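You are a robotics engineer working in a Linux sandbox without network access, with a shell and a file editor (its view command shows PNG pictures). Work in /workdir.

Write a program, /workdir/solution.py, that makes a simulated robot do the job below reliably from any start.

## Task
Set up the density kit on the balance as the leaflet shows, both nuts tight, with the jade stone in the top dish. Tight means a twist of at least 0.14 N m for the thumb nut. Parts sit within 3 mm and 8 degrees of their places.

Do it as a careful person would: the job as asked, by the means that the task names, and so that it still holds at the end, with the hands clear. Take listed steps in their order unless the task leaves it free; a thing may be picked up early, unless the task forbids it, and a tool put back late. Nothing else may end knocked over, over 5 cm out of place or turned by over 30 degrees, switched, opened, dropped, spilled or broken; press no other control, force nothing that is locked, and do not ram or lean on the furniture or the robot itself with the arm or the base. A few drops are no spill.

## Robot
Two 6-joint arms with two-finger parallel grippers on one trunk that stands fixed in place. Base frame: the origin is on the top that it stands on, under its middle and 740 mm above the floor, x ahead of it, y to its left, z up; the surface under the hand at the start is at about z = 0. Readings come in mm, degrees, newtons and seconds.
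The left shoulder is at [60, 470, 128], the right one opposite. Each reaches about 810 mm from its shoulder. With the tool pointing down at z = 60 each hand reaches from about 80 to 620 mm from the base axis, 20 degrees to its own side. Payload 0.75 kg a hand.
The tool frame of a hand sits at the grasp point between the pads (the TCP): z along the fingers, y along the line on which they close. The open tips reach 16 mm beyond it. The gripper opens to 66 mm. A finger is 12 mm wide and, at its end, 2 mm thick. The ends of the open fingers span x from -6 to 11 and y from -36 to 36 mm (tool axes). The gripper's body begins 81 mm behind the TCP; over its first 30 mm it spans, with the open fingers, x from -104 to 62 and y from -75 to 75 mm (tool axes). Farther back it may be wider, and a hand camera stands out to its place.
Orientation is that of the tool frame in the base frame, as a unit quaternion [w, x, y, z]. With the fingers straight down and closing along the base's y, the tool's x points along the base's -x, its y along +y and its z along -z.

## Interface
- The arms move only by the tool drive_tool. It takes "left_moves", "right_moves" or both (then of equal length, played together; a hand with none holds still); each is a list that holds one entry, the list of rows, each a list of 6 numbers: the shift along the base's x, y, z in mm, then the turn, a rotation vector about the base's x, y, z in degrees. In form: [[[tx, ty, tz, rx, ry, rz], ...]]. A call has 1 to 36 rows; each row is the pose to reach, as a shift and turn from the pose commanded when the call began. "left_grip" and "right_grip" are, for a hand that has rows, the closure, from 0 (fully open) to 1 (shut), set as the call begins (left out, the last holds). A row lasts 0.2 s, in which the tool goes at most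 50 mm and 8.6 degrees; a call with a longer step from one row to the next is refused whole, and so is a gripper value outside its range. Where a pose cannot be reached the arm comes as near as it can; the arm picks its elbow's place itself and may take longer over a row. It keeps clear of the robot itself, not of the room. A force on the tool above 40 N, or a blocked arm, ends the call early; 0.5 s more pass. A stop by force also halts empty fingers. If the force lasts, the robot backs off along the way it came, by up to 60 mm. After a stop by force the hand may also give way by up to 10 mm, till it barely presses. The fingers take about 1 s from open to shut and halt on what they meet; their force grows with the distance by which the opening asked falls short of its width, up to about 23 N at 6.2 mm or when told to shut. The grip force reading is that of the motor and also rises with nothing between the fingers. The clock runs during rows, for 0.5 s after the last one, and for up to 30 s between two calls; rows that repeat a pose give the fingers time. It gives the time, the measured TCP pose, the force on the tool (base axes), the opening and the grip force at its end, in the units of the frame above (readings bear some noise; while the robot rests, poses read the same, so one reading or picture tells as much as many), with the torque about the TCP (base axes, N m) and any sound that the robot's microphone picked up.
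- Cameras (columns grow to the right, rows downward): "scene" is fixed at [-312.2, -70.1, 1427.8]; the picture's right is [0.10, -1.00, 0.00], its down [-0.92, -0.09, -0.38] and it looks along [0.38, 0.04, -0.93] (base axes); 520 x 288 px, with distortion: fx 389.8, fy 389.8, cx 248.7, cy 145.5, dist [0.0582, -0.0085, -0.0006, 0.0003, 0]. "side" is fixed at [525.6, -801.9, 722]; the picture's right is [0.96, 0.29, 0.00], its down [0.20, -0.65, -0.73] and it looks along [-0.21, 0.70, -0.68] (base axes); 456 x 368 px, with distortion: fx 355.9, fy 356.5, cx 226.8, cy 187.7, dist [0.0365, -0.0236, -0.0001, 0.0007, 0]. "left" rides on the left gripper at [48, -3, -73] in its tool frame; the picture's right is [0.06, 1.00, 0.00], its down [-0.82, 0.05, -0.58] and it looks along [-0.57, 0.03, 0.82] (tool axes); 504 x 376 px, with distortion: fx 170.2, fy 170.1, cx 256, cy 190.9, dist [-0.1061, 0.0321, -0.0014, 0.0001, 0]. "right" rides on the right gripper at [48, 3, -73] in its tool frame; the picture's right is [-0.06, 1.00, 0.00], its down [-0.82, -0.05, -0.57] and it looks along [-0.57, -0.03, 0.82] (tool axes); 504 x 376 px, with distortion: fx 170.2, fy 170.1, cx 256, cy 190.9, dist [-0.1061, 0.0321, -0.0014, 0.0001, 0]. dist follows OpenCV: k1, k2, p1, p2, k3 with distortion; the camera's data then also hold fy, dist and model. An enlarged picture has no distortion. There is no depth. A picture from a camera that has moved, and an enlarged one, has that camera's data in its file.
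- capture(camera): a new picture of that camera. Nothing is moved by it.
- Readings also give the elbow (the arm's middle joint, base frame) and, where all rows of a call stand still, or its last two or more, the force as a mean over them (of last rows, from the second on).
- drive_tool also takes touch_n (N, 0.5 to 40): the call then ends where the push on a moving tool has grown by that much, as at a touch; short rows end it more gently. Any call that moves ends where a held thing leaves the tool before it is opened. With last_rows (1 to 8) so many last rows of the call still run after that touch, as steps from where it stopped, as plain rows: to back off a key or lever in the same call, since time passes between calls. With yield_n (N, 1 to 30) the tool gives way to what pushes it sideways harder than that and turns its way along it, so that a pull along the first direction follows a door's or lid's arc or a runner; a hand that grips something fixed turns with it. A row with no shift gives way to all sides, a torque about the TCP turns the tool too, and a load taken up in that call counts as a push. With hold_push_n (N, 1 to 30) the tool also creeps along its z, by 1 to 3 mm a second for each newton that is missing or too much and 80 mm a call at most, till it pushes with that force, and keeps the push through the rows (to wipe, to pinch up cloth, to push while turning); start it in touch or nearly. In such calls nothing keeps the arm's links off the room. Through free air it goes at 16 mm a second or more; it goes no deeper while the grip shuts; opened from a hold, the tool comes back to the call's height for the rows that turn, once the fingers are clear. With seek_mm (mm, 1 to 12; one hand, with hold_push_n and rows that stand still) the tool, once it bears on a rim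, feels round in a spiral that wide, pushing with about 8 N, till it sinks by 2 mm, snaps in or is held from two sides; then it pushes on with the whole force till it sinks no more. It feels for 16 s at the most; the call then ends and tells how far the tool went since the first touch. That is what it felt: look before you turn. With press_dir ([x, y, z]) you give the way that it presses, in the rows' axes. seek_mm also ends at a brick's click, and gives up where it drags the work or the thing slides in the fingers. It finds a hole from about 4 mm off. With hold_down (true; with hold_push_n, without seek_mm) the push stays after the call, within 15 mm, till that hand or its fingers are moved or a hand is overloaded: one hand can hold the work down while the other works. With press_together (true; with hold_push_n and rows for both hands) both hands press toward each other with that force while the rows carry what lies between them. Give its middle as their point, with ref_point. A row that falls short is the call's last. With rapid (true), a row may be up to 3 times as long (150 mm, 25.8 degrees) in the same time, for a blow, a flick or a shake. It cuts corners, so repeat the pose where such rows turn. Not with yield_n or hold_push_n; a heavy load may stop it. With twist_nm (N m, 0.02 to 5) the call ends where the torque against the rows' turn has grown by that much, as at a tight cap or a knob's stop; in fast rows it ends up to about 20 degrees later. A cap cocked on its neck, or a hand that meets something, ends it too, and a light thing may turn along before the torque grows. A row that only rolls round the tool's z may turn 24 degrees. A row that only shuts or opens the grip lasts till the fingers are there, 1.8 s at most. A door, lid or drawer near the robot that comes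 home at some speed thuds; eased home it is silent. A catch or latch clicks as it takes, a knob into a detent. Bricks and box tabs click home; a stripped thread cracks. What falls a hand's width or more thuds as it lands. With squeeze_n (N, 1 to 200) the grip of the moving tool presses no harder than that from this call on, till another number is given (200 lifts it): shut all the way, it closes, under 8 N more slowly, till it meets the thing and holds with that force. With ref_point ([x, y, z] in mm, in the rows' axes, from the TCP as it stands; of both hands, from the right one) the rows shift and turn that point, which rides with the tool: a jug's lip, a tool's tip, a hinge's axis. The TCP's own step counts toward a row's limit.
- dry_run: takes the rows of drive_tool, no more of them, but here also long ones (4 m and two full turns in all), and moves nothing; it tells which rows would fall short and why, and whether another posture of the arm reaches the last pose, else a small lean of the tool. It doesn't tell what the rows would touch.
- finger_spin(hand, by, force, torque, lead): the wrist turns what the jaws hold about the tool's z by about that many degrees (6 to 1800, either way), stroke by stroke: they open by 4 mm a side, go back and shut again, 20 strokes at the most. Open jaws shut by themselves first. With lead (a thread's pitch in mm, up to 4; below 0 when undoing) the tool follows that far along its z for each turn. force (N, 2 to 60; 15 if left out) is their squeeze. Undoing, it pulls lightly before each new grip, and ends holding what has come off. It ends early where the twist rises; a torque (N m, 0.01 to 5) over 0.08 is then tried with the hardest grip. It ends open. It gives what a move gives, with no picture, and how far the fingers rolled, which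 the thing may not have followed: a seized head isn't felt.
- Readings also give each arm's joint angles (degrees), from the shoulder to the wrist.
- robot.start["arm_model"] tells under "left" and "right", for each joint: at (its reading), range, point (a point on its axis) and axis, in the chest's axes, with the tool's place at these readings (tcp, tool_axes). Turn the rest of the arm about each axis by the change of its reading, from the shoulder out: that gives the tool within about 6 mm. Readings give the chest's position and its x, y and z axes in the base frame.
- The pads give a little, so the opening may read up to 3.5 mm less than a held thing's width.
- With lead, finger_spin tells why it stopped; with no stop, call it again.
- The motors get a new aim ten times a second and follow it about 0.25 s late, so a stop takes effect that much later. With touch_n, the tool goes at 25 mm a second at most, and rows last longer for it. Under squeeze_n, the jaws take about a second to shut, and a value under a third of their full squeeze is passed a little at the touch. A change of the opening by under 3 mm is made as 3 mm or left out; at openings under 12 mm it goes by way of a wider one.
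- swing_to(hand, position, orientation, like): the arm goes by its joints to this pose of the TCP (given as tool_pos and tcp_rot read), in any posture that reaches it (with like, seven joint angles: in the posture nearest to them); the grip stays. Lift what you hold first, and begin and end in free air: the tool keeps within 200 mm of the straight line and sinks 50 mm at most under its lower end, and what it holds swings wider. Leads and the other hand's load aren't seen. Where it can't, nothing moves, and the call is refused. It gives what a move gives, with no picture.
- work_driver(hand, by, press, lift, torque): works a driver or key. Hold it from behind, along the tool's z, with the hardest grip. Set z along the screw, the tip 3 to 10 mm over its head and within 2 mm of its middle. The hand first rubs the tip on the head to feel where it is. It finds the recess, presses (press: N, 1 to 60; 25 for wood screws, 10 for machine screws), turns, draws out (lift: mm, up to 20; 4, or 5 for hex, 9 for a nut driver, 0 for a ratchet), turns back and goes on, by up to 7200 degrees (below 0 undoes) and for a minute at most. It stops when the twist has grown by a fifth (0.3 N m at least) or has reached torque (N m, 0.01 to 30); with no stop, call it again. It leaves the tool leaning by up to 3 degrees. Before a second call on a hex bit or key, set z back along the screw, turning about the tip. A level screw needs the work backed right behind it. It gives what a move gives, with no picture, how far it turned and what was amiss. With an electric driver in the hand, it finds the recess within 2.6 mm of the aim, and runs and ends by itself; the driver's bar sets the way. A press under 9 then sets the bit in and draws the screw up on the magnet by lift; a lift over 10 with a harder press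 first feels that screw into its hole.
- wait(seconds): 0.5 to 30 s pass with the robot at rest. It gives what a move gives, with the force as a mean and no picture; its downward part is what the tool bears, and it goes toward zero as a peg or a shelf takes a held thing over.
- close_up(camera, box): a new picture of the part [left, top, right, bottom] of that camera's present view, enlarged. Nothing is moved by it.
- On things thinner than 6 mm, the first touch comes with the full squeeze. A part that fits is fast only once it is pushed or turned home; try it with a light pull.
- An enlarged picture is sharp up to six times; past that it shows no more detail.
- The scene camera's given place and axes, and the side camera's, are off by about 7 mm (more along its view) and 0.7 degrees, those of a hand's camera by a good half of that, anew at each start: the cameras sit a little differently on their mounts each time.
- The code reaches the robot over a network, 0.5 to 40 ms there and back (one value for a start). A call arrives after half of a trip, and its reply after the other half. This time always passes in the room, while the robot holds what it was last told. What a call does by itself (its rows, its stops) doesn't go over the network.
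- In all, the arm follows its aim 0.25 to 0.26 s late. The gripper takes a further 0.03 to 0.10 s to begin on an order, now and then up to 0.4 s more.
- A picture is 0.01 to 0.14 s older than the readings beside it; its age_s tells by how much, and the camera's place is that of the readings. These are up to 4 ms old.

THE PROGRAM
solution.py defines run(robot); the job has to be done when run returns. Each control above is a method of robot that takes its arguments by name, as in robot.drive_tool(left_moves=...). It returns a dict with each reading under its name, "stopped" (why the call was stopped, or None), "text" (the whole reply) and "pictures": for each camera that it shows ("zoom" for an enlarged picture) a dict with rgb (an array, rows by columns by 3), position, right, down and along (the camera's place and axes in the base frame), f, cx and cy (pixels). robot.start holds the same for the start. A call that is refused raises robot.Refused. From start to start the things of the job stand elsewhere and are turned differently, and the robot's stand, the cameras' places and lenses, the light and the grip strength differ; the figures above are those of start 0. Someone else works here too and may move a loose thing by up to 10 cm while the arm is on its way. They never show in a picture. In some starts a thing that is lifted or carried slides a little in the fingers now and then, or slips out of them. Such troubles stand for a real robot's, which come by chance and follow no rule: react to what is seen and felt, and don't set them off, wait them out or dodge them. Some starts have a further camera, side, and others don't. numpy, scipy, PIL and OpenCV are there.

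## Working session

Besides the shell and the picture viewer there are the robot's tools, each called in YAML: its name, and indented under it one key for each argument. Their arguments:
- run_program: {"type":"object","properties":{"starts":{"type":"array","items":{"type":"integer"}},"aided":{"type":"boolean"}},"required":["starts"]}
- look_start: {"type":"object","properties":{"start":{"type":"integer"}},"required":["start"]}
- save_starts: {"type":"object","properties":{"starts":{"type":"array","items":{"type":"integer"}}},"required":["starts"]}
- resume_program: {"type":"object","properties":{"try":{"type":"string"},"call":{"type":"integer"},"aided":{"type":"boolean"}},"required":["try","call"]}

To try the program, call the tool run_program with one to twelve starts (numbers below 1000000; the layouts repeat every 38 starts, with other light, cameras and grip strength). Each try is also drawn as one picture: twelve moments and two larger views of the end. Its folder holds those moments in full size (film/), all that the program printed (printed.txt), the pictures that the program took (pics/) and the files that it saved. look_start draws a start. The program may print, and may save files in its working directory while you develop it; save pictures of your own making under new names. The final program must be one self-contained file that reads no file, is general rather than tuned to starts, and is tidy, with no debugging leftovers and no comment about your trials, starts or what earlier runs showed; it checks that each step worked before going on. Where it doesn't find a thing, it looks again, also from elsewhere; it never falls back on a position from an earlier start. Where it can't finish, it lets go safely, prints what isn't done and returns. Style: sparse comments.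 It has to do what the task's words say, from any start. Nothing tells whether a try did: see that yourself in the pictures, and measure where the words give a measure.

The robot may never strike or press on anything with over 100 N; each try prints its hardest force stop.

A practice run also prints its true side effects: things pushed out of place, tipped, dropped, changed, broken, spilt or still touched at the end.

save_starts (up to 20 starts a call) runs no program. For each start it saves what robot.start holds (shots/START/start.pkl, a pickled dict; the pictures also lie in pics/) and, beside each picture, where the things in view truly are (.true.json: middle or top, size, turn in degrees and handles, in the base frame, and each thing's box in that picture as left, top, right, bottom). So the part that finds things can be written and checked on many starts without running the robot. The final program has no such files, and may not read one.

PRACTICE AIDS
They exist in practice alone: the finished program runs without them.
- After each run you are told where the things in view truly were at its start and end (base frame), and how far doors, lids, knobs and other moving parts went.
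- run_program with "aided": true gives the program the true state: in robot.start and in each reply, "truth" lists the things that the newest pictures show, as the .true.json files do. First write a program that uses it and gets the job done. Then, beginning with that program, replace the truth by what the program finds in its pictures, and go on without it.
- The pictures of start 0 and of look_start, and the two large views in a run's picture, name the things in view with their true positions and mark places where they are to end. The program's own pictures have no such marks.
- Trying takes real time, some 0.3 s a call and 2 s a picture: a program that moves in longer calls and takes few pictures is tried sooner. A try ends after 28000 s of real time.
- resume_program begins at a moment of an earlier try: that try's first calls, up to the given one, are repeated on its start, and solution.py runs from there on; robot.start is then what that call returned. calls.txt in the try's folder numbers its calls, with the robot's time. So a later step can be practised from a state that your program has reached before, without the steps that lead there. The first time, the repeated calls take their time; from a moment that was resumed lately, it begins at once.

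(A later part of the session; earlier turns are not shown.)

```bash
cd /workdir && cat src/c_*.py src/d_*.py
```

```text
# ---------------------------------------------------------------- the kit (origins at the feet)
def turned(*profile, clear=False, **more):
    s = Shape(clear)
    s.lathe(profile, **more)
    return s


def rectangle(x, y, z, a, b=None):
    return [(x + i * a, y + j * (b or a), z) for i, j in ((-1, -1), (1, -1), (1, 1), (-1, 1))]


def balance_shape():
    """The origin lies under the pin and the display faces -y."""
    s = Shape()
    knee, low = np.array([-74, 41.5]), np.array([-112, 19.6])
    s.hull([(x, y, z) for x in (-100, 100) for y, z in ((72, 3.8), (72, 41.5), knee, low, (-112, 3.8))])
    for y in (-58, 58):
        s.loop(rectangle(0, y, 41.5, 20.5, 4.6))
    s.lathe([(9, 41.5), (9, 52), (8, 53), (0, 53)])
    s.hull([p for a, z in ((6, 53), (6, 62.8), (4.8, 64)) for p in rectangle(0, 0, z, a)])
    d = unit(low - knee)
    s.loop([(x, *(knee + t * d)) for x, t in ((-90, 3.7), (90, 3.7), (90, 38.5), (-90, 38.5))], (0, d[1], -d[0]))
    return s


def frame_shape():
    s = Shape()
    for k in (-1, 1):
        s.box((k * 10.9, k * 92), (-8.8, 8.8), (0, 12), keep=lambda a, b: max(abs(a[0]), abs(b[0])) > 20)
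        s.lathe([(5, 12), (5, 128.6), (4.6, 129), (2.4, 129), (2.4, 150.3), (1.7, 151), (0, 151)], shift(k * 50))
        s.lathe([(3.5, 12), (3.5, 22), (2.5, 23), (0, 23)], shift(k * 79.7))
        for z, n in ((0, (0, -1)), (12, (0, 1))):
            s.circle(rz(90 - 90 * k), 14, z, (1, 0), n, arc=(39, 141))
    s.rod(14, 0, 12)
    s.loop(rectangle(0, 0, 12, 6.2))
    return s


def bridge_shape():
    s = Shape()
    s.box((-20, 20), (-54.3, 54.3), (34.2, 39), keep=lambda a, b: a[1] != b[1])
    for k in (-1, 1):
        s.box((-20, 20), (k * 54.3, k * 62), (0, 39), keep=lambda a, b: max(abs(a[1]), abs(b[1])) > 60 or min(a[2], b[2]) < 1)
        s.lathe([(8.8, 39), (8.8, 55), (0, 55)], shift(0, k * 43.1))
        s.loop(rectangle(0, k * 43.1, 55, 4.2))
    s.lathe([(31, 34.2), (31, 45), (28, 45), (27, 44), (27, 39)], skip=(4,))
    return s


def post_shape():
    s = Shape()
    s.box((-4, 4), (-4, 4), (0, 78), keep=lambda a, b: not (a[1] == b[1] == 4 and a[2] == b[2] == 78))
    s.box((-4, 4), (4, 21.1), (70, 78), keep=lambda a, b: a[1] != b[1])
    s.lathe([(5.6, 70), (5.6, 78), (3.3, 78), (3.3, 70)], shift(0, 25), skip=(3,))
    return s


def bar_shape():
    s = Shape()
    s.box((-64, 64), (-16, 16), (0, 10))
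    for x, r in ((-50, 2.9), (0, 11.6), (50, 2.9)):
        s.circle(shift(x), r, 10)
    return s


def hanger_shape():
    s = turned((15, 102), (15, 111.5), (14.5, 112), (4, 112), (4, 118), (3, 119), (0, 119))
    s.lathe([(11, 95.2), (11, 102)], skip=(1,))
    s.lathe([(9.08, -0.2), (9.08, 6.3), (7.5, 6.3), (7.5, 2)], skip=(3,))
    s.lathe([(1.5, 2), (1.5, 94), (0, 94)], skip=(0, 1))
    return s


def holder_shape():
    s = Shape()
    s.box((-85, 85), (-30, 30), (0, 19.6))
    s.box((-30, 85), (18.5, 30), (19.6, 120.5))
    s.box((-30, 85), (-26, 30), (120.5, 128))
    s.loop(rectangle(-64.2, -10, 19.6, 4.4))
    return s


def leaflet_shape():
    """The origin lies under the middle of the lower edge and the sheet leans back along +y."""
    s = Shape()
    s.hull([(x, y, z) for x in (-210, 210) for y, z in ((0, 0), (170, 265), (193, 0))], w=0)
    sheet = shift(z=1) @ rx(57.2)
    for x, y, a, b in ((0, 157, 210, 157), (160.2, 44.5, 36.2, 33)):
        s.loop(apply(sheet, rectangle(x, y, 0, a, b)), sheet[:3, 2])
    rules = [((x, 7, 0), (x, 266, 0)) for x in np.linspace(-120.3, 120.3, 4)]
    for ends in rules + [((-200, y, 0), (200, y, 0)) for y in (93, 180)]:
        s.line(*apply(sheet, ends), sheet[:3, 2], w=0.5)
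    return s


def gripper_shapes():
    body = Shape()
    for xs, y, zs in (((-27, 27), 75, (-115, -81)), ((-35, 32), 32, (-215, -115)), ((-106, -30), 24, (-135, -80)),
                      ((27, 66), 17, (-102, -62))):
        body.box(xs, (-y, y), zs, w=0)
    cuts = ((-1.5, 9.5, 2, 16.1), (-7, 12.5, 10, 0), (-22, 24, 40, -48), (-22, 24, 42, -81))
    fingers = {k: Shape() for k in (-1, 1)}
    for k, finger in fingers.items():
        finger.hull([(x, k * y, z) for x0, x1, thick, z in cuts for x in (x0, x1) for y in (0, thick)], w=0)
    return body, fingers


def fingertips_shape(width):
    """The fingers' edges that the hand's camera sees, in the tool's frame."""
    s = Shape(clear=True)
    a, b = np.array([9.015, 0.132, 16.127]), np.array([-0.974, -0.142, 15.322])
    da, db = np.array([0.181, 0.496, -1]), np.array([-0.367, 0.103, -1])
    for k in (-1, 1):
        for ends in ((a + 0.06 * (b - a), b + 0.06 * (a - b)), (a + da / 2, a + 30 * da), (b + db / 2, b + 45 * db)):
            s.line(*((np.array(ends) + (0, width / 2, 0)) * (1, k, 1)), (1, 0, -1), (-1, 0, 1))
    s.rod(1, -1, 0)
    return s


def room_shapes():
    """The table, the left wall, the wall ahead, the camera mast and the arms' feet."""
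    table, mast, feet = Shape(), Shape(), Shape()
    table.box((-300, 900), (-800, 800), (-50, 0), w=0)
    walls = Shape()
    walls.box((-300, 900), (600, 700), (0, 900), w=0)
    walls.box((730, 900), (-800, 600), (0, 900), w=0)
    mast.rod(50, 0, 60)
    mast.rod(32, 60, 800)
    for y in (-470, 470):
        feet.rod(108, 0, 25, shift(60, y))
        feet.rod(72, 25, 170, shift(60, y))
    return table, walls, mast, feet


def grasp(point, floor, azimuth, tilt):
    """The tool's pose with the point between its pads and its tips at the height floor or above.

    The tool points toward the azimuth as it tilts, with its camera on the low side."""
    t = np.radians(abs(tilt))
    depth = np.clip((point[2] - floor - 5.5 * np.sin(t)) / np.cos(t), 2.6, 12)
    height = max(point[2], floor + 5.5 * np.sin(t) + depth * np.cos(t))
    return shift(point[0], point[1], height) @ rz(azimuth) @ ry(180 - tilt) @ shift(-4, 0, depth - 16)


TILTS = (-35, -20, -10, 0, 10, 20, 30, 40, 50)


def round_grips(width, height, floor, best=15, tilts=TILTS):
    return [(grasp((0, 0, height), floor, 0, t), width, ((t - best) / 35) ** 2) for t in tilts]


def frame_grips():
    return [(grasp((50, 0, 116), 0, a + skew, t), 10, ((t - 10) / 35) ** 2 + abs(skew) / 20)
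            for a in (-90, 90) for skew in (-25, 0, 25) for t in TILTS[:-1]]


def bridge_grips():
    return [(grasp((0, -43, 37), 26, a, t), 40, ((t - 15) / 35) ** 2 + (a < 0)) for a in (90, -90) for t in TILTS]


def bar_grips():
    return [(grasp((x, 0, 5), 1.5, 0, t), 32, ((t - 15) / 35) ** 2 + abs(x + 20) / 40)
            for x in (-20, 0) for t in TILTS]


def post_grips():
    """By the head, to stand the post up."""
    return [(grasp((0, 0, 68), 0, a, t), 8, ((t - 20) / 35) ** 2 + 2 * (a < 0)) for a in (90, -90) for t in TILTS]


def lying_post_grips():
    """Across the shaft, to take it from the table."""
    return [(shift(z=z) @ rz(side) @ ry(90) @ rz(flip) @ ry(-t) @ shift(-4, 0, -13.4 - abs(t) / 30), 8,
             abs(t) / 25 + abs(z - 24) / 20)
            for side in (0, 90, 180, 270) for flip in (0, 180) for t in (-25, 0, 15, 30) for z in (24, 44)]


def kind(shape, period, grips=(), rests=(np.eye(4),)):
    """A period of 0 marks a round thing, else it is the turn after which the thing looks the same."""
    return SimpleNamespace(shape=shape, period=period, grips=list(grips), rests=list(rests))


POST_RESTS = [shift(0, 39, 4) @ rx(90)] + [shift(12 * k, 39, 4) @ rx(88.8) @ rz(90 * k) for k in (-1, 1)]


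KINDS = {
    'balance': kind(balance_shape(), 360),
    'holder': kind(holder_shape(), 360),
    'leaflet': kind(leaflet_shape(), 360),
    'collar': kind(turned((20, 0), (20, 9), (9.6, 9), (9.6, 0)), 0,
                   round_grips(40, 4.5, 1.5)),
    'frame': kind(frame_shape(), 180, frame_grips()),
    'weight': kind(turned((12, 0), (12, 12), (5, 12), (4, 11), (4, 0), skip=(4,)), 0,
                   round_grips(24, 6.5, 2)),
    'bridge': kind(bridge_shape(), 180, bridge_grips()),
    'beaker': kind(turned((26, 0), (26, 70), (24, 70), clear=True), 0, round_grips(52, 55, 0, 15, TILTS + (-5, 5, 15))),
    'post': kind(post_shape(), 360, post_grips(), POST_RESTS),
    'thermometer': kind(turned((2.3, 0), (2.3, 68), (4.9, 68), (4.9, 83.2), (4.1, 84), (0, 84), skip=(1,)), 0,
                        round_grips(10, 77, 70.5, 25)),
    'bar': kind(bar_shape(), 180, bar_grips()),
    'nut': kind(turned((7, 0), (7, 4), (11, 4), (11, 12.4), (10.4, 13), (2.85, 13), (2.85, 0), skip=(6,)), 0,
                round_grips(22, 8.5, 2.5, 0, (-10, 0, 6, 12, 18, 24, 30, 37))),
    'hanger': kind(hanger_shape(), 0, round_grips(30, 107.5, 103.5, 25, TILTS + (58,))),
    'dish': kind(turned((9.8, 0), (9.8, 7), (15.8, 8), (17, 9.2), (17, 16.4), (16.4, 17), (15.5, 17), (14, 15.5),
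                        (14, 12), skip=(8,)), 0, round_grips(34, 13, 6, 25, TILTS + (58,))),
    'jade': kind(turned((10.5, 0), (10.5, 6), (9.2, 10), (6, 12.9), (0, 14), skip=(1, 2, 3)), 0,
                 round_grips(21, 6, 3, 10)),
}
BODY, FINGERS = gripper_shapes()
ROOM = room_shapes()


# ---------------------------------------------------------------- what is known: one Kalman filter over a tree of poses
class Belief:
    def __init__(self):
        self.P, self.nodes = np.zeros((0, 0)), []

    def claim(self, cov):
        n = len(self.P)
        self.P = np.pad(self.P, (0, 6))
        self.P[n:, n:] = cov
        return slice(n, n + 6)

    def between(self, node, base):
        """How the state's errors twist the node, in its own frame, against the base."""
        return adjoint(inv(node.pose)) @ (node.rates() - (base.rates() if base else 0))

    def doubt(self, node, base=None):
        J = self.between(node, base)
        return J @ self.P @ J.T

    def learn(self, J, H, pull):
        """Take in a measurement of J times the error, with the information H and the information vector pull."""
        PJ = self.P @ J.T
        K = PJ @ np.linalg.inv(np.eye(len(H)) + H @ J @ PJ)
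        self.P -= K @ H @ PJ.T
        self.P = (self.P + self.P.T) / 2
        step = K @ pull
        for node in self.nodes:
            node.nudge(step)

    def pin(self, node, base, wanted, sigma):
        """Take in that the node stands at the pose wanted on the base."""
        H = np.linalg.inv(spread(*sigma))
        self.learn(self.between(node, base), H, H @ untwist(inv(node.on(base)) @ wanted))

    def rewrite(self, slot, J):
        A = np.eye(len(self.P))
        A[slot] = J
        self.P = A @ self.P @ A.T

    def blur(self, slot, cov, keep=1.0):
        self.P[slot] *= keep
        self.P[:, slot] *= keep
        self.P[slot, slot] += cov


class Node:
    def __init__(self, belief, parent, local, cov):
        self.belief, self.parent, self.local, self.slot = belief, parent, local, belief.claim(cov)
        belief.nodes.append(self)

    @property
    def pose(self):
        return self.parent.pose @ self.local if self.parent else self.local

    def on(self, base):
        return inv(base.pose) @ self.pose if base else self.pose

    def rates(self):
        J = self.parent.rates() if self.parent else np.zeros((6, len(self.belief.P)))
        J[:, self.slot] += adjoint(self.pose)
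        return J

    def nudge(self, step):
        self.local = self.local @ twist(step[self.slot])

    def hang_on(self, parent):
        self.belief.rewrite(self.slot, self.belief.between(self, parent))
        self.parent, self.local = parent, self.on(parent)

    def put(self, parent, local, cov):
        self.parent, self.local = parent, local
        self.belief.blur(self.slot, cov, 0.0)

    def loosen(self, cov):
        self.belief.blur(self.slot, cov)


class Thing(Node):
    def __init__(self, belief, name):
        super().__init__(belief, None, np.eye(4), np.eye(6))
        self.name, self.kind = name, KINDS[name]
        self.shape, self.found, self.done = self.kind.shape, False, False

    def turns(self):
        """The turns that leave it looking the same."""
        return [rz(a) for a in range(0, 360, self.kind.period or 15)]

    def relabel(self, S):
        J = np.zeros((6, len(self.belief.P)))
        J[:, self.slot] = adjoint(inv(S))
        self.belief.rewrite(self.slot, J)
        self.local = self.local @ S

    def rides_on(self, node):
        return self.parent is node or isinstance(self.parent, Thing) and self.parent.rides_on(node)


class Hand:
    """The tool's true pose: the joints as read, with fixed offsets and some play that changes with the posture."""
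    PLAY = spread(0.06, 0.12, 0.15, 0.15, 0.2, 0.12)

    def __init__(self, belief, base, q):
        self.belief, self.base, self.q = belief, base, q
        J = jacobian(base, q)[:3]
        self.slot = belief.claim(np.linalg.inv(np.eye(6) / 1.9 ** 2 + J.T @ J / 12 ** 2))
        self.play_slot = belief.claim(self.PLAY)
        self.offset, self.play = np.zeros(6), np.zeros(6)
        self.nudge(np.zeros(len(belief.P)))
        belief.nodes.append(self)

    @property
    def error(self):
        return self.offset + self.play

    def rates(self):
        J = np.zeros((6, len(self.belief.P)))
        J[:, self.slot] = J[:, self.play_slot] = adjoint(pose(self.pose[:3, 3])) @ jacobian(self.base, self.q + self.error)
        return J

    def nudge(self, step):
        self.offset, self.play = self.offset + step[self.slot], self.play + step[self.play_slot]
        self.pose = fk(self.base, self.q + self.error)

    def read(self, q):
        keep = np.exp(-(norm(q - self.q) + 0.15) / 45)
        self.belief.blur(self.play_slot, (1 - keep * keep) * self.PLAY, keep)
        self.q, self.play = q, keep * self.play
        self.pose = fk(self.base, q + self.error)
```

```bash
cd /workdir && cat src/e_*.py src/f_*.py
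```

```text
# ---------------------------------------------------------------- driving the soft arms
class Trouble(Exception):
    pass


def gravity(base, q):
    """The torques (N m) that the arm's own weight puts on its joints."""
    F = chain(base, q)
    torque = np.zeros(6)
    for k, centre, mass in ((1, (30, 0, 210), 0.8), (2, (0, 0, 105), 0.32), (3, (0, 0, -50), 0.41),
                            (4, (0, 0, 45), 0.12), (5, (-12, 0, 100), 0.75)):
        for j in range(1, k + 1):
            (x, y, _), axis = apply(F[k], centre) - F[j][:3, 3], F[j][:3, (2, 1, 1, 2, 1, 2)[j]]
            torque[j] += 0.00981 * mass * (x * axis[1] - y * axis[0])
    return torque


class Lag:
    """How far each joint's aim has to lead it, learnt from every free move.

    Each joint has a constant, a sag, friction, friction under load and a passing drift. The last six numbers tell how
    far the pose that the robot holds as commanded lies off the one reckoned here."""
    DRIFT = np.array([0.09, 0.1, 0.13, 0.1, 0.12, 0.1])

    def __init__(self, base):
        self.base = base
        self.x = np.r_[0.05, 0, 0.17, 0, 0, 0, -0.186, 0.64, 0.072, 0, -0.05, -0.06, 0.125, 0.08, 0,
                       0, -0.4, 0.1, 0, 0, -0.05, -0.55, 0.18, 0, 0, 0, 0, 0.11, 0, 0, 0, 0, 4, 0, -0.7, 0]
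        sags = 0, 0.025, 0.025, 0.15, 0.2, 0
        self.P = spread(*np.ravel([(0.05, s, 0.08, s / 2, d) for s, d in zip(sags, self.DRIFT)]), 3, 3, 4, 0.6, 0.7, 0.3)

    def terms(self, q, way):
        H, K = np.zeros((6, 36)), np.linalg.pinv(jacobian(self.base, q), 1e-3)
        for j, load in enumerate(gravity(self.base, q)):
            H[j, 5 * j:5 * j + 5] = 1, load, way[j], way[j] * abs(load), 1
        H[:, 30:] = -np.c_[K[:, :3], K[:, 3:] @ fk(self.base, q)[:3, :3]]
        return H

    def lead(self, q, way):
        return self.terms(q, way) @ self.x

    def fade(self, index, keep, sigma):
        self.x[index] *= keep
        self.P[index] *= keep
        self.P[:, index] *= keep
        self.P[index, index] += np.square(sigma)

    def learn(self, q, way, seen):
        self.fade(np.arange(4, 30, 5), 0.7, 0.71 * self.DRIFT)
        self.fade(np.arange(0, 30, 5), 0.99, 0.012)
        for h, lag in zip(self.terms(q, way)[way != 0], seen[way != 0]):
            doubt = h @ self.P @ h + 0.11 ** 2
            doubt = max(doubt, (lag - h @ self.x) ** 2 / 9)
            gain = self.P @ h / doubt
            self.x += gain * (lag - h @ self.x)
            self.P -= np.outer(gain, h @ self.P)

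    def restart(self):
        self.fade(np.arange(30, 36), 0, (1.5, 1.5, 2, 0.3, 0.3, 0.3))


class Arm:
    def __init__(self, robot, belief, side):
        self.robot, self.side, self.sign = robot, side, 1 if side == 'left' else -1
        self.base = np.array([60, 470 * self.sign, 128.0])
        self.reply, self.width = robot.start, robot.start[side + '_grip_width']
        self.aim = self.read_pose(robot.start)
        self.hand = Hand(belief, self.base, ik(self.base, self.aim))
        self.lag, self.held = Lag(self.base), None
        self.wide = Picture(robot.start['pictures'][side])
        self.camera = Node(belief, self.hand, inv(self.aim) @ self.wide.given, spread(3, 3, 6, 0.4, 0.4, 0.4))

    def read_pose(self, reply):
        return from_quat(reply[self.side + '_tool_pos'], reply[self.side + '_tcp_rot'])

    @property
    def q(self):
        """The joints' true angles, as far as they are known."""
        return self.hand.q + self.hand.error

    def take(self, reply):
        if self.side + '_tool_pos' not in reply:
            return
        self.reply, self.width = reply, reply[self.side + '_grip_width']
        coarse = np.array(reply[self.side + '_joint angles'])[[0, 1, 3, 4, 5, 6]]
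        coarse[[0, 3, 5]] *= -self.sign
        q = ik(self.base, self.read_pose(reply), coarse)
        self.hand.read(coarse if q is None else q)

    @property
    def twist(self):
        """The torque (N m) with which the held thing resists a clockwise turn about the vertical."""
        z = self.hand.pose[:3, 2]
        return float(z @ self.reply[self.side + '_torque'] / z[2])

    def joints(self, T):
        return ik(self.base, T, self.q)

    def aim_for(self, q, way):
        read = q - self.hand.error
        read = read + self.lag.lead(read, way)
        read[2] = max(read[2], 17)
        return fk(self.base, np.clip(read, Q_LOW, Q_HIGH))

    def send(self, aims, **options):
        """Play the commanded poses, in as few calls as the tool allows; gives the reason for a stop."""
        aims = list(aims)
        for _ in range(40):
            rows, last = [], np.zeros(6)
            while aims and len(rows) < 36 and norm(last[3:]) < 140:
                row = diff(aims[0], self.aim)
                share = max(norm(row[:3] - last[:3]) / 48, norm(row[3:] - last[3:]) / 8.3)
                if share > 1:
                    row = last + (row - last) / np.ceil(share)
                else:
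                    aims.pop(0)
                rows.append(row)
                last = row
            reply = self.robot.drive_tool(**{self.side + '_moves': [np.round(rows, 4).tolist()]}, **options)
            self.aim = moved(self.aim, last)
            self.take(reply)
            if reply['stopped']:
                self.aim = self.read_pose(reply)
                self.lag.restart()
                return reply['stopped']
            if not aims:
                break
        return None

    def follow(self, path, pace=1.0, free=True, rest=2, **options):
        """Run through the true joint angles of the path, leading each joint by its lag."""
        path = np.array([self.q] + list(path))
        poses = [fk(self.base, q) for q in path]
        steps = [diff(b, a) for a, b in zip(poses, poses[1:])]
        length = np.r_[0, np.cumsum([max(norm(d[:3]) / 36, norm(d[3:]) / 7.2, np.abs(dq).max() / 7.2, 1e-6) / pace
                                     for d, dq in zip(steps, np.diff(path, axis=0))])]
        n = max(1, int(np.ceil(length[-1] + min(length[-1], 2.5) - 0.3)))
        speed = np.minimum(np.minimum(np.arange(n) + 1.0, 0.7 * (n - np.arange(n))), 3)
        at = np.r_[0, np.cumsum(speed)] / speed.sum() * length[-1]
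        points = np.array([np.interp(at, length, column) for column in path.T]).T
        idle = np.ptp(path, axis=0) < 0.04
        aims, way = [], np.zeros(6)
        for before, q in zip(points, points[1:]):
            way = np.where(idle, 0, np.where(np.abs(q - before) > 0.002, np.sign(q - before), way))
            if not aims:
                aims.append(self.aim_for(before, 0.6 * way))
            aims.append(self.aim_for(q, way))
        return self.arrive(aims + aims[-1:] * rest, way * (np.abs(path[-1] - path[0]) > 0.3) * free, **options)

    def arrive(self, aims, way, **options):
        stopped = self.send(aims, **options)
        q = self.hand.q
        if way.any() and not stopped:
            self.lag.learn(q, way, ik(self.base, self.aim, q) - q)
        return stopped

    def hop(self, T, rise, free=True):
        """Up and down again onto the pose T, so that each joint comes in from the same side every time."""
        high, low = self.line(raised(T, rise))[-1], self.line(T)[-1]
        way = np.where(low - high < -0.05, -1.0, 1.0)
        back = high - way * np.maximum(np.array([0.3, 0, 0, 0.5, 0.3, 0.5]) - np.abs(low - high), 0)
        down = [self.aim_for(high + share * (low - high), way) for share in (0, 0, 0.35, 0.65, 0.87, 1, 1)]
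        return self.arrive([self.aim_for(back, -way)] * 3 + down, way * free)

    def line(self, T, start=None):
        """Joint angles along the straight way of the tool to the pose T."""
        start = self.hand.pose if start is None else start
        d = diff(T, start)
        n = int(max(norm(d[:3]) / 12, norm(d[3:]) / 5)) + 1
        path = [self.joints(moved(start, d * (i + 1) / n)) for i in range(n)]
        if any(q is None for q in path):
            raise Trouble('the %s arm does not reach that far' % self.side)
        return path

    def relax(self):
        """Take the push off whatever the tool bears on."""
        self.send([self.aim_for(self.q, np.zeros(6))] * 2)

    def grip(self, width, **options):
        self.send([self.aim], **{self.side + '_grip': float(np.clip(1 - width / 66, 0, 1))}, **options)

    def gripper(self, T=None, width=None):
        T, half = self.hand.pose if T is None else T, (self.width if width is None else width) / 2
        return [(BODY, T)] + [(FINGERS[k], T @ shift(y=k * half)) for k in (-1, 1)]


# ---------------------------------------------------------------- choosing postures, grips and ways
FOREARM = Shape()
FOREARM.rod(38, -30, 320)
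NEVER = 1e3


def opening(width):
    return min(66.0, width + 18)


def strain(arm, q):
    """How awkward the posture is."""
    if q is None or q[2] < 28 or not 14 < q[4] < 121 or abs(q[3]) > 115 or abs(q[5]) > 165 or q[2] > 168:
        return NEVER
    elbow = arm.sign * (arm.base[1] + 306 * np.sin(np.radians(q[1] + 11.2)) * np.sin(np.radians(q[0])))
    if elbow > 535 or abs(q[0]) > 125:
        return NEVER
    return (max(0, 62 - q[2]) / 22) ** 2 + (max(0, 35 - q[4], q[4] - 105) / 14) ** 2 + (q[3] / 80) ** 2 + (q[5] / 170) ** 4


class Planner:
    def __init__(self, arms, things):
        self.arms, self.things = arms, things

    def other(self, arm):
        return self.arms[arm is self.arms[0]]

    def obstacles(self, arm, skip=(), partner=False):
        out = [(s, np.eye(4)) for s in ROOM]
        out += [(t.shape, t.pose) for t in self.things if t.found and t not in skip and t is not arm.held]
        if partner:
            other = self.other(arm)
            out += other.gripper() + [(FOREARM, chain(other.base, other.q)[2])]
        return out

    @staticmethod
    def room(parts, obstacles, limit):
        for a, A in parts:
            for b, B in obstacles:
                limit = gap(a, A, b, B, limit)
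                if limit <= 0:
                    return limit
        return limit

    def crowding(self, arm, T, width, rise, obstacles):
        """How tight it is for the gripper at the pose T and on the way straight up from it."""
        body, fingers = 20.0, 6.0
        for height in np.linspace(0, rise, int(rise / 30) + 2):
            parts = arm.gripper(raised(T, height), width)
            body = self.room(parts[:1], obstacles, body)
            fingers = self.room([(s, raised(S, 5 * (height == 0))) for s, S in parts[1:]], obstacles, fingers)
            if body < 5 or fingers < 2:
                return NEVER
        if self.room([(FOREARM, chain(arm.base, arm.joints(T))[2])], obstacles, 20) < 20:
            return NEVER
        return ((20 - body) / 9) ** 2 + ((6 - fingers) / 2.5) ** 2

    @staticmethod
    def effort(arm, T, rise):
        low = strain(arm, ik(arm.base, T))
        return NEVER if low == NEVER else 0.6 * low + 0.4 * strain(arm, ik(arm.base, raised(T, rise)))

    def best_pose(self, arm, poses, G, width, rise, obstacles, limit=50.0):
        """Of the poses of a thing, the cost and index of the best one for the grip G."""
        best = limit, None
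        for cost, k in sorted((self.effort(arm, X @ G, rise), k) for k, X in enumerate(poses)):
            if cost >= best[0]:
                break
            cost += self.crowding(arm, poses[k] @ G, width, rise, obstacles)
            best = min(best, (cost, k), key=lambda c: c[0])
        return best

    def holds(self, thing, poses, grips, rise, spare):
        """For each arm and grip that will do at one of the poses: the cost and the index of that pose."""
        out = {}
        for arm in self.arms:
            obstacles = self.obstacles(arm, [thing])
            for i, (G, width, _) in enumerate(grips):
                cost, k = self.best_pose(arm, poses, G, min(66, width + spare), rise, obstacles, 15.0)
                if k is not None:
                    out[arm, i] = cost, k
        return out

    def strokes(self, thing, poses, grips, rise, spare):
        """As holds, for poses in a ring round a thread: the start of the longest clockwise stroke."""
        out = {}
        for arm in self.arms:
            obstacles = self.obstacles(arm, [thing])
            for i, (G, width, _) in enumerate(grips):
                joints = [ik(arm.base, X @ G) for X in poses]
                good = [self.effort(arm, X @ G, 14) < 3 and self.crowding(arm, X @ G, width + spare, 14, obstacles) < 4
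                        for X in poses]
                for k, X in enumerate(poses):
                    n = 0
                    while n < 22 and good[k - n] and good[k - n - 1] and norm(joints[k - n] - joints[k - n - 1]) < 45:
                        n += 1
                    cost = 24 / max(n, 1) + self.effort(arm, X @ G, rise) / 2 if n > 1 else NEVER
                    if cost < out.get((arm, i), (20,))[0]:
                        out[arm, i] = cost, k
        return out

    def arc(self, arm, thing, X, G, width):
        """How far the tool, at G on the thing's pose X, can turn clockwise about the thing's axis."""
        obstacles, q = self.obstacles(arm, [thing]), ik(arm.base, X @ G)
        for a in range(5, 330, 5):
            T = X @ rz(-a) @ G
            q = ik(arm.base, T, q)
            if strain(arm, q) > 3.5 or self.crowding(arm, T, width, 0, obstacles) > 5:
                break
        return a - 5

    def spots(self, thing, arms, count=10):
        """Free places on the table, those first that the arms reach with ease."""
        P = thing.shape.skin()[0] @ thing.pose[:3, :3].T
        pad = Shape()
        pad.rod(np.hypot(P[:, 0], P[:, 1]).max() + 25, 1, 60)
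        obstacles = self.obstacles(arms[0], [thing])[1:]
        grid = [(x, y) for x in range(90, 541, 30) for y in range(-420, 421, 30)]
        out = []
        for x, y in sorted(grid, key=lambda p: sum((norm(p - arm.base[:2]) - 380) ** 2 for arm in arms)):
            if all(np.hypot(x - a, y - b) > 50 for a, b in out) and self.room([(pad, shift(x, y))], obstacles, 5) > 4:
                out.append((x, y))
                if len(out) == count:
                    break
        return out

    def stopover(self, thing, rest, grips, first, second):
        """Where to put the thing down so that a hold of first brings it and one of second takes it on.

        Both map (arm, grip index) to a cost; rest is the thing's pose on the table, but for its place."""
        best = NEVER, None, None
        yaws = [rz(a) @ rest for a in range(0, 360, 30)]
        for a, b in ((a, b) for a in self.arms for b in self.arms):
            ends = [sorted((c, i) for (arm, i), c in end.items() if arm is mine)[:4] for end, mine in ((first, a), (second, b))]
            if not all(ends) or ends[0][0][0] + ends[1][0][0] >= best[0]:
                continue
            obstacles = self.obstacles(a, [thing])
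            for x, y in self.spots(thing, (a, b)):
                for Y in yaws if thing.kind.period else yaws[:1]:
                    poses = [shift(x, y) @ Y @ S for S in thing.turns()]
                    total, legs = 0, []
                    for end, arm, later in ((ends[0], a, ends[1][0][0]), (ends[1], b, 0)):
                        leg = best[0] - total - later, None, None
                        for cost, i in end:
                            if cost < leg[0]:
                                G, width, _ = grips[i]
                                more, k = self.best_pose(arm, poses, G, opening(width), 45, obstacles, min(leg[0] - cost, 15))
                                leg = leg if k is None else (cost + more, i, k)
                        if leg[1] is None:
                            break
                        total += leg[0]
                        legs.append(leg)
                    else:
                        best = total + 0.1, (a, legs[0][1]), poses[legs[0][2]]
        return best

    def meeting(self, giver, G1, G2, thing):
        """The cost and pose of the thing in the air at which the giver, holding it by G1, offers it for the grip G2."""
        taker = self.other(giver)
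        for back in (0, 25):
            if self.room(giver.gripper(G1, 28), taker.gripper(G2 @ shift(z=-back), 28), 10) < 10:
                return NEVER, None
        down, across = unit(G1[:3, 2] + G2[:3, 2]), unit(G2[:3, 2] - G1[:3, 2]) * giver.sign
        level = inv(pose((G1[:3, 3] + G2[:3, 3]) / 2, np.c_[np.cross(across, -down), across, -down]))
        poses = [shift(x, y, z) @ rz(yaw) @ ry(pitch) @ rx(roll) @ level for x in (220, 320, 400) for y in (-80, 80)
                 for z in (150, 260) for yaw in (-25, 0, 25) for pitch in (-25, 0) for roll in (-15, 15)]
        obstacles = self.obstacles(giver, [thing])
        costs = [strain(giver, ik(giver.base, X @ G1)) + strain(taker, ik(taker.base, X @ G2)) for X in poses]
        for k in np.argsort(costs)[:40]:
            X = poses[k]
            parts = giver.gripper(X @ G1) + taker.gripper(X @ G2) + [(thing.shape, X)]
            if costs[k] < 20 and self.room(parts, obstacles, 40) >= 40:
                return costs[k], X
        return NEVER, None

    def view(self, arm, point, distance, taken=()):
        """A pose from which the hand's camera sees the point, unlike the poses taken."""
        obstacles, options = self.obstacles(arm), []
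        for azimuth in range(0, 360, 20):
            for tilt in (-10, 5, 20, 35, 50):
                R = rz(azimuth) @ ry(180 - tilt)
                T = pose(point) @ R @ ry(-12) @ shift(z=-distance) @ ry(12) @ shift(-48, 0, 73)
                alike = sum(max(0, 1 - norm(diff(T, S)[3:]) / 90) for S in taken)
                options.append((strain(arm, ik(arm.base, T)) + 6 * alike + (tilt / 70) ** 2, T))
        for cost, T in sorted(options, key=lambda o: o[0]):
            if cost < NEVER and self.room(arm.gripper(T, 66), obstacles, 35) >= 35:
                return T
        return None

    def way(self, arm, T):
        """Joint angles along a clear way to the pose T."""
        start, goal = arm.q, ik(arm.base, T)
        if goal is None:
            raise Trouble('the %s arm does not reach that far' % arm.side)
        obstacles = self.obstacles(arm, partner=True)
        ends = [(fk(arm.base, q)[:3, 3], self.free(arm, q, obstacles, 30)) for q in (start, goal)]

        def worst(path, floor):
            least = 0.0
            for q in sorted(path, key=lambda q: fk(arm.base, q)[2, 3]):
                p = fk(arm.base, q)[:3, 3]
                need = min([30] + [room - 3 + 0.15 * norm(p - at) for at, room in ends])
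                least = min(least, self.free(arm, q, obstacles, need) - need if need > 0 else 0)
                if least <= floor:
                    break
            return least

        best = -15.0, None
        for vias in self.detours(arm, start, goal):
            path = self.sample(arm, [start] + vias + [goal])
            if all(strain(arm, q) < NEVER or min(norm(q - start), norm(q - goal)) < 25 for q in path):
                best = max(best, (worst(path, best[0]), path), key=lambda b: b[0])
                if best[0] == 0:
                    break
        if best[1] is None:
            raise Trouble('the %s arm finds no clear way' % arm.side)
        return best[1]

    def free(self, arm, q, obstacles, limit):
        F = chain(arm.base, q)
        parts = arm.gripper(F[6]) + [(FOREARM, F[2])]
        if arm.held:
            parts.append((arm.held.shape, F[6] @ arm.held.local))
        return self.room(parts, obstacles, limit)

    @staticmethod
    def sample(arm, corners):
        path = []
        for a, b in zip(corners, corners[1:]):
            n = int(max(norm(diff(fk(arm.base, a), fk(arm.base, b))[:3]) / 18, np.abs(b - a).max() / 4)) + 1
            path += list(np.linspace(a, b, n + 1)[1:])
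        return path

    @staticmethod
    def detours(arm, start, goal):
        def above(q, height):
            T = fk(arm.base, q)
            inward = unit(np.r_[arm.base[:2] - T[:2, 3], 0])
            for pull in (0, 20, 45, 75, 110, 150, -40, -90):
                up = ik(arm.base, pose(pull * inward) @ raised(T, height))
                if strain(arm, up) < NEVER:
                    return [up]
            return []

        yield []
        z = [fk(arm.base, q)[2, 3] for q in (start, goal)]
        for top in max(z) + np.array([0, 40, 90, 150]):
            yield above(start, top - z[0]) + above(goal, top - z[1])
        chance = np.random.default_rng(0)
        for _ in range(150):
            a, b = above(start, chance.uniform(10, 150)), above(goal, chance.uniform(10, 150))
            middle = (start + goal) / 2 + chance.normal(0, (12, 15, 20, 15, 15, 25)) - (0, 12, 0, 0, 0, 0)
            yield a + [middle] + b
```

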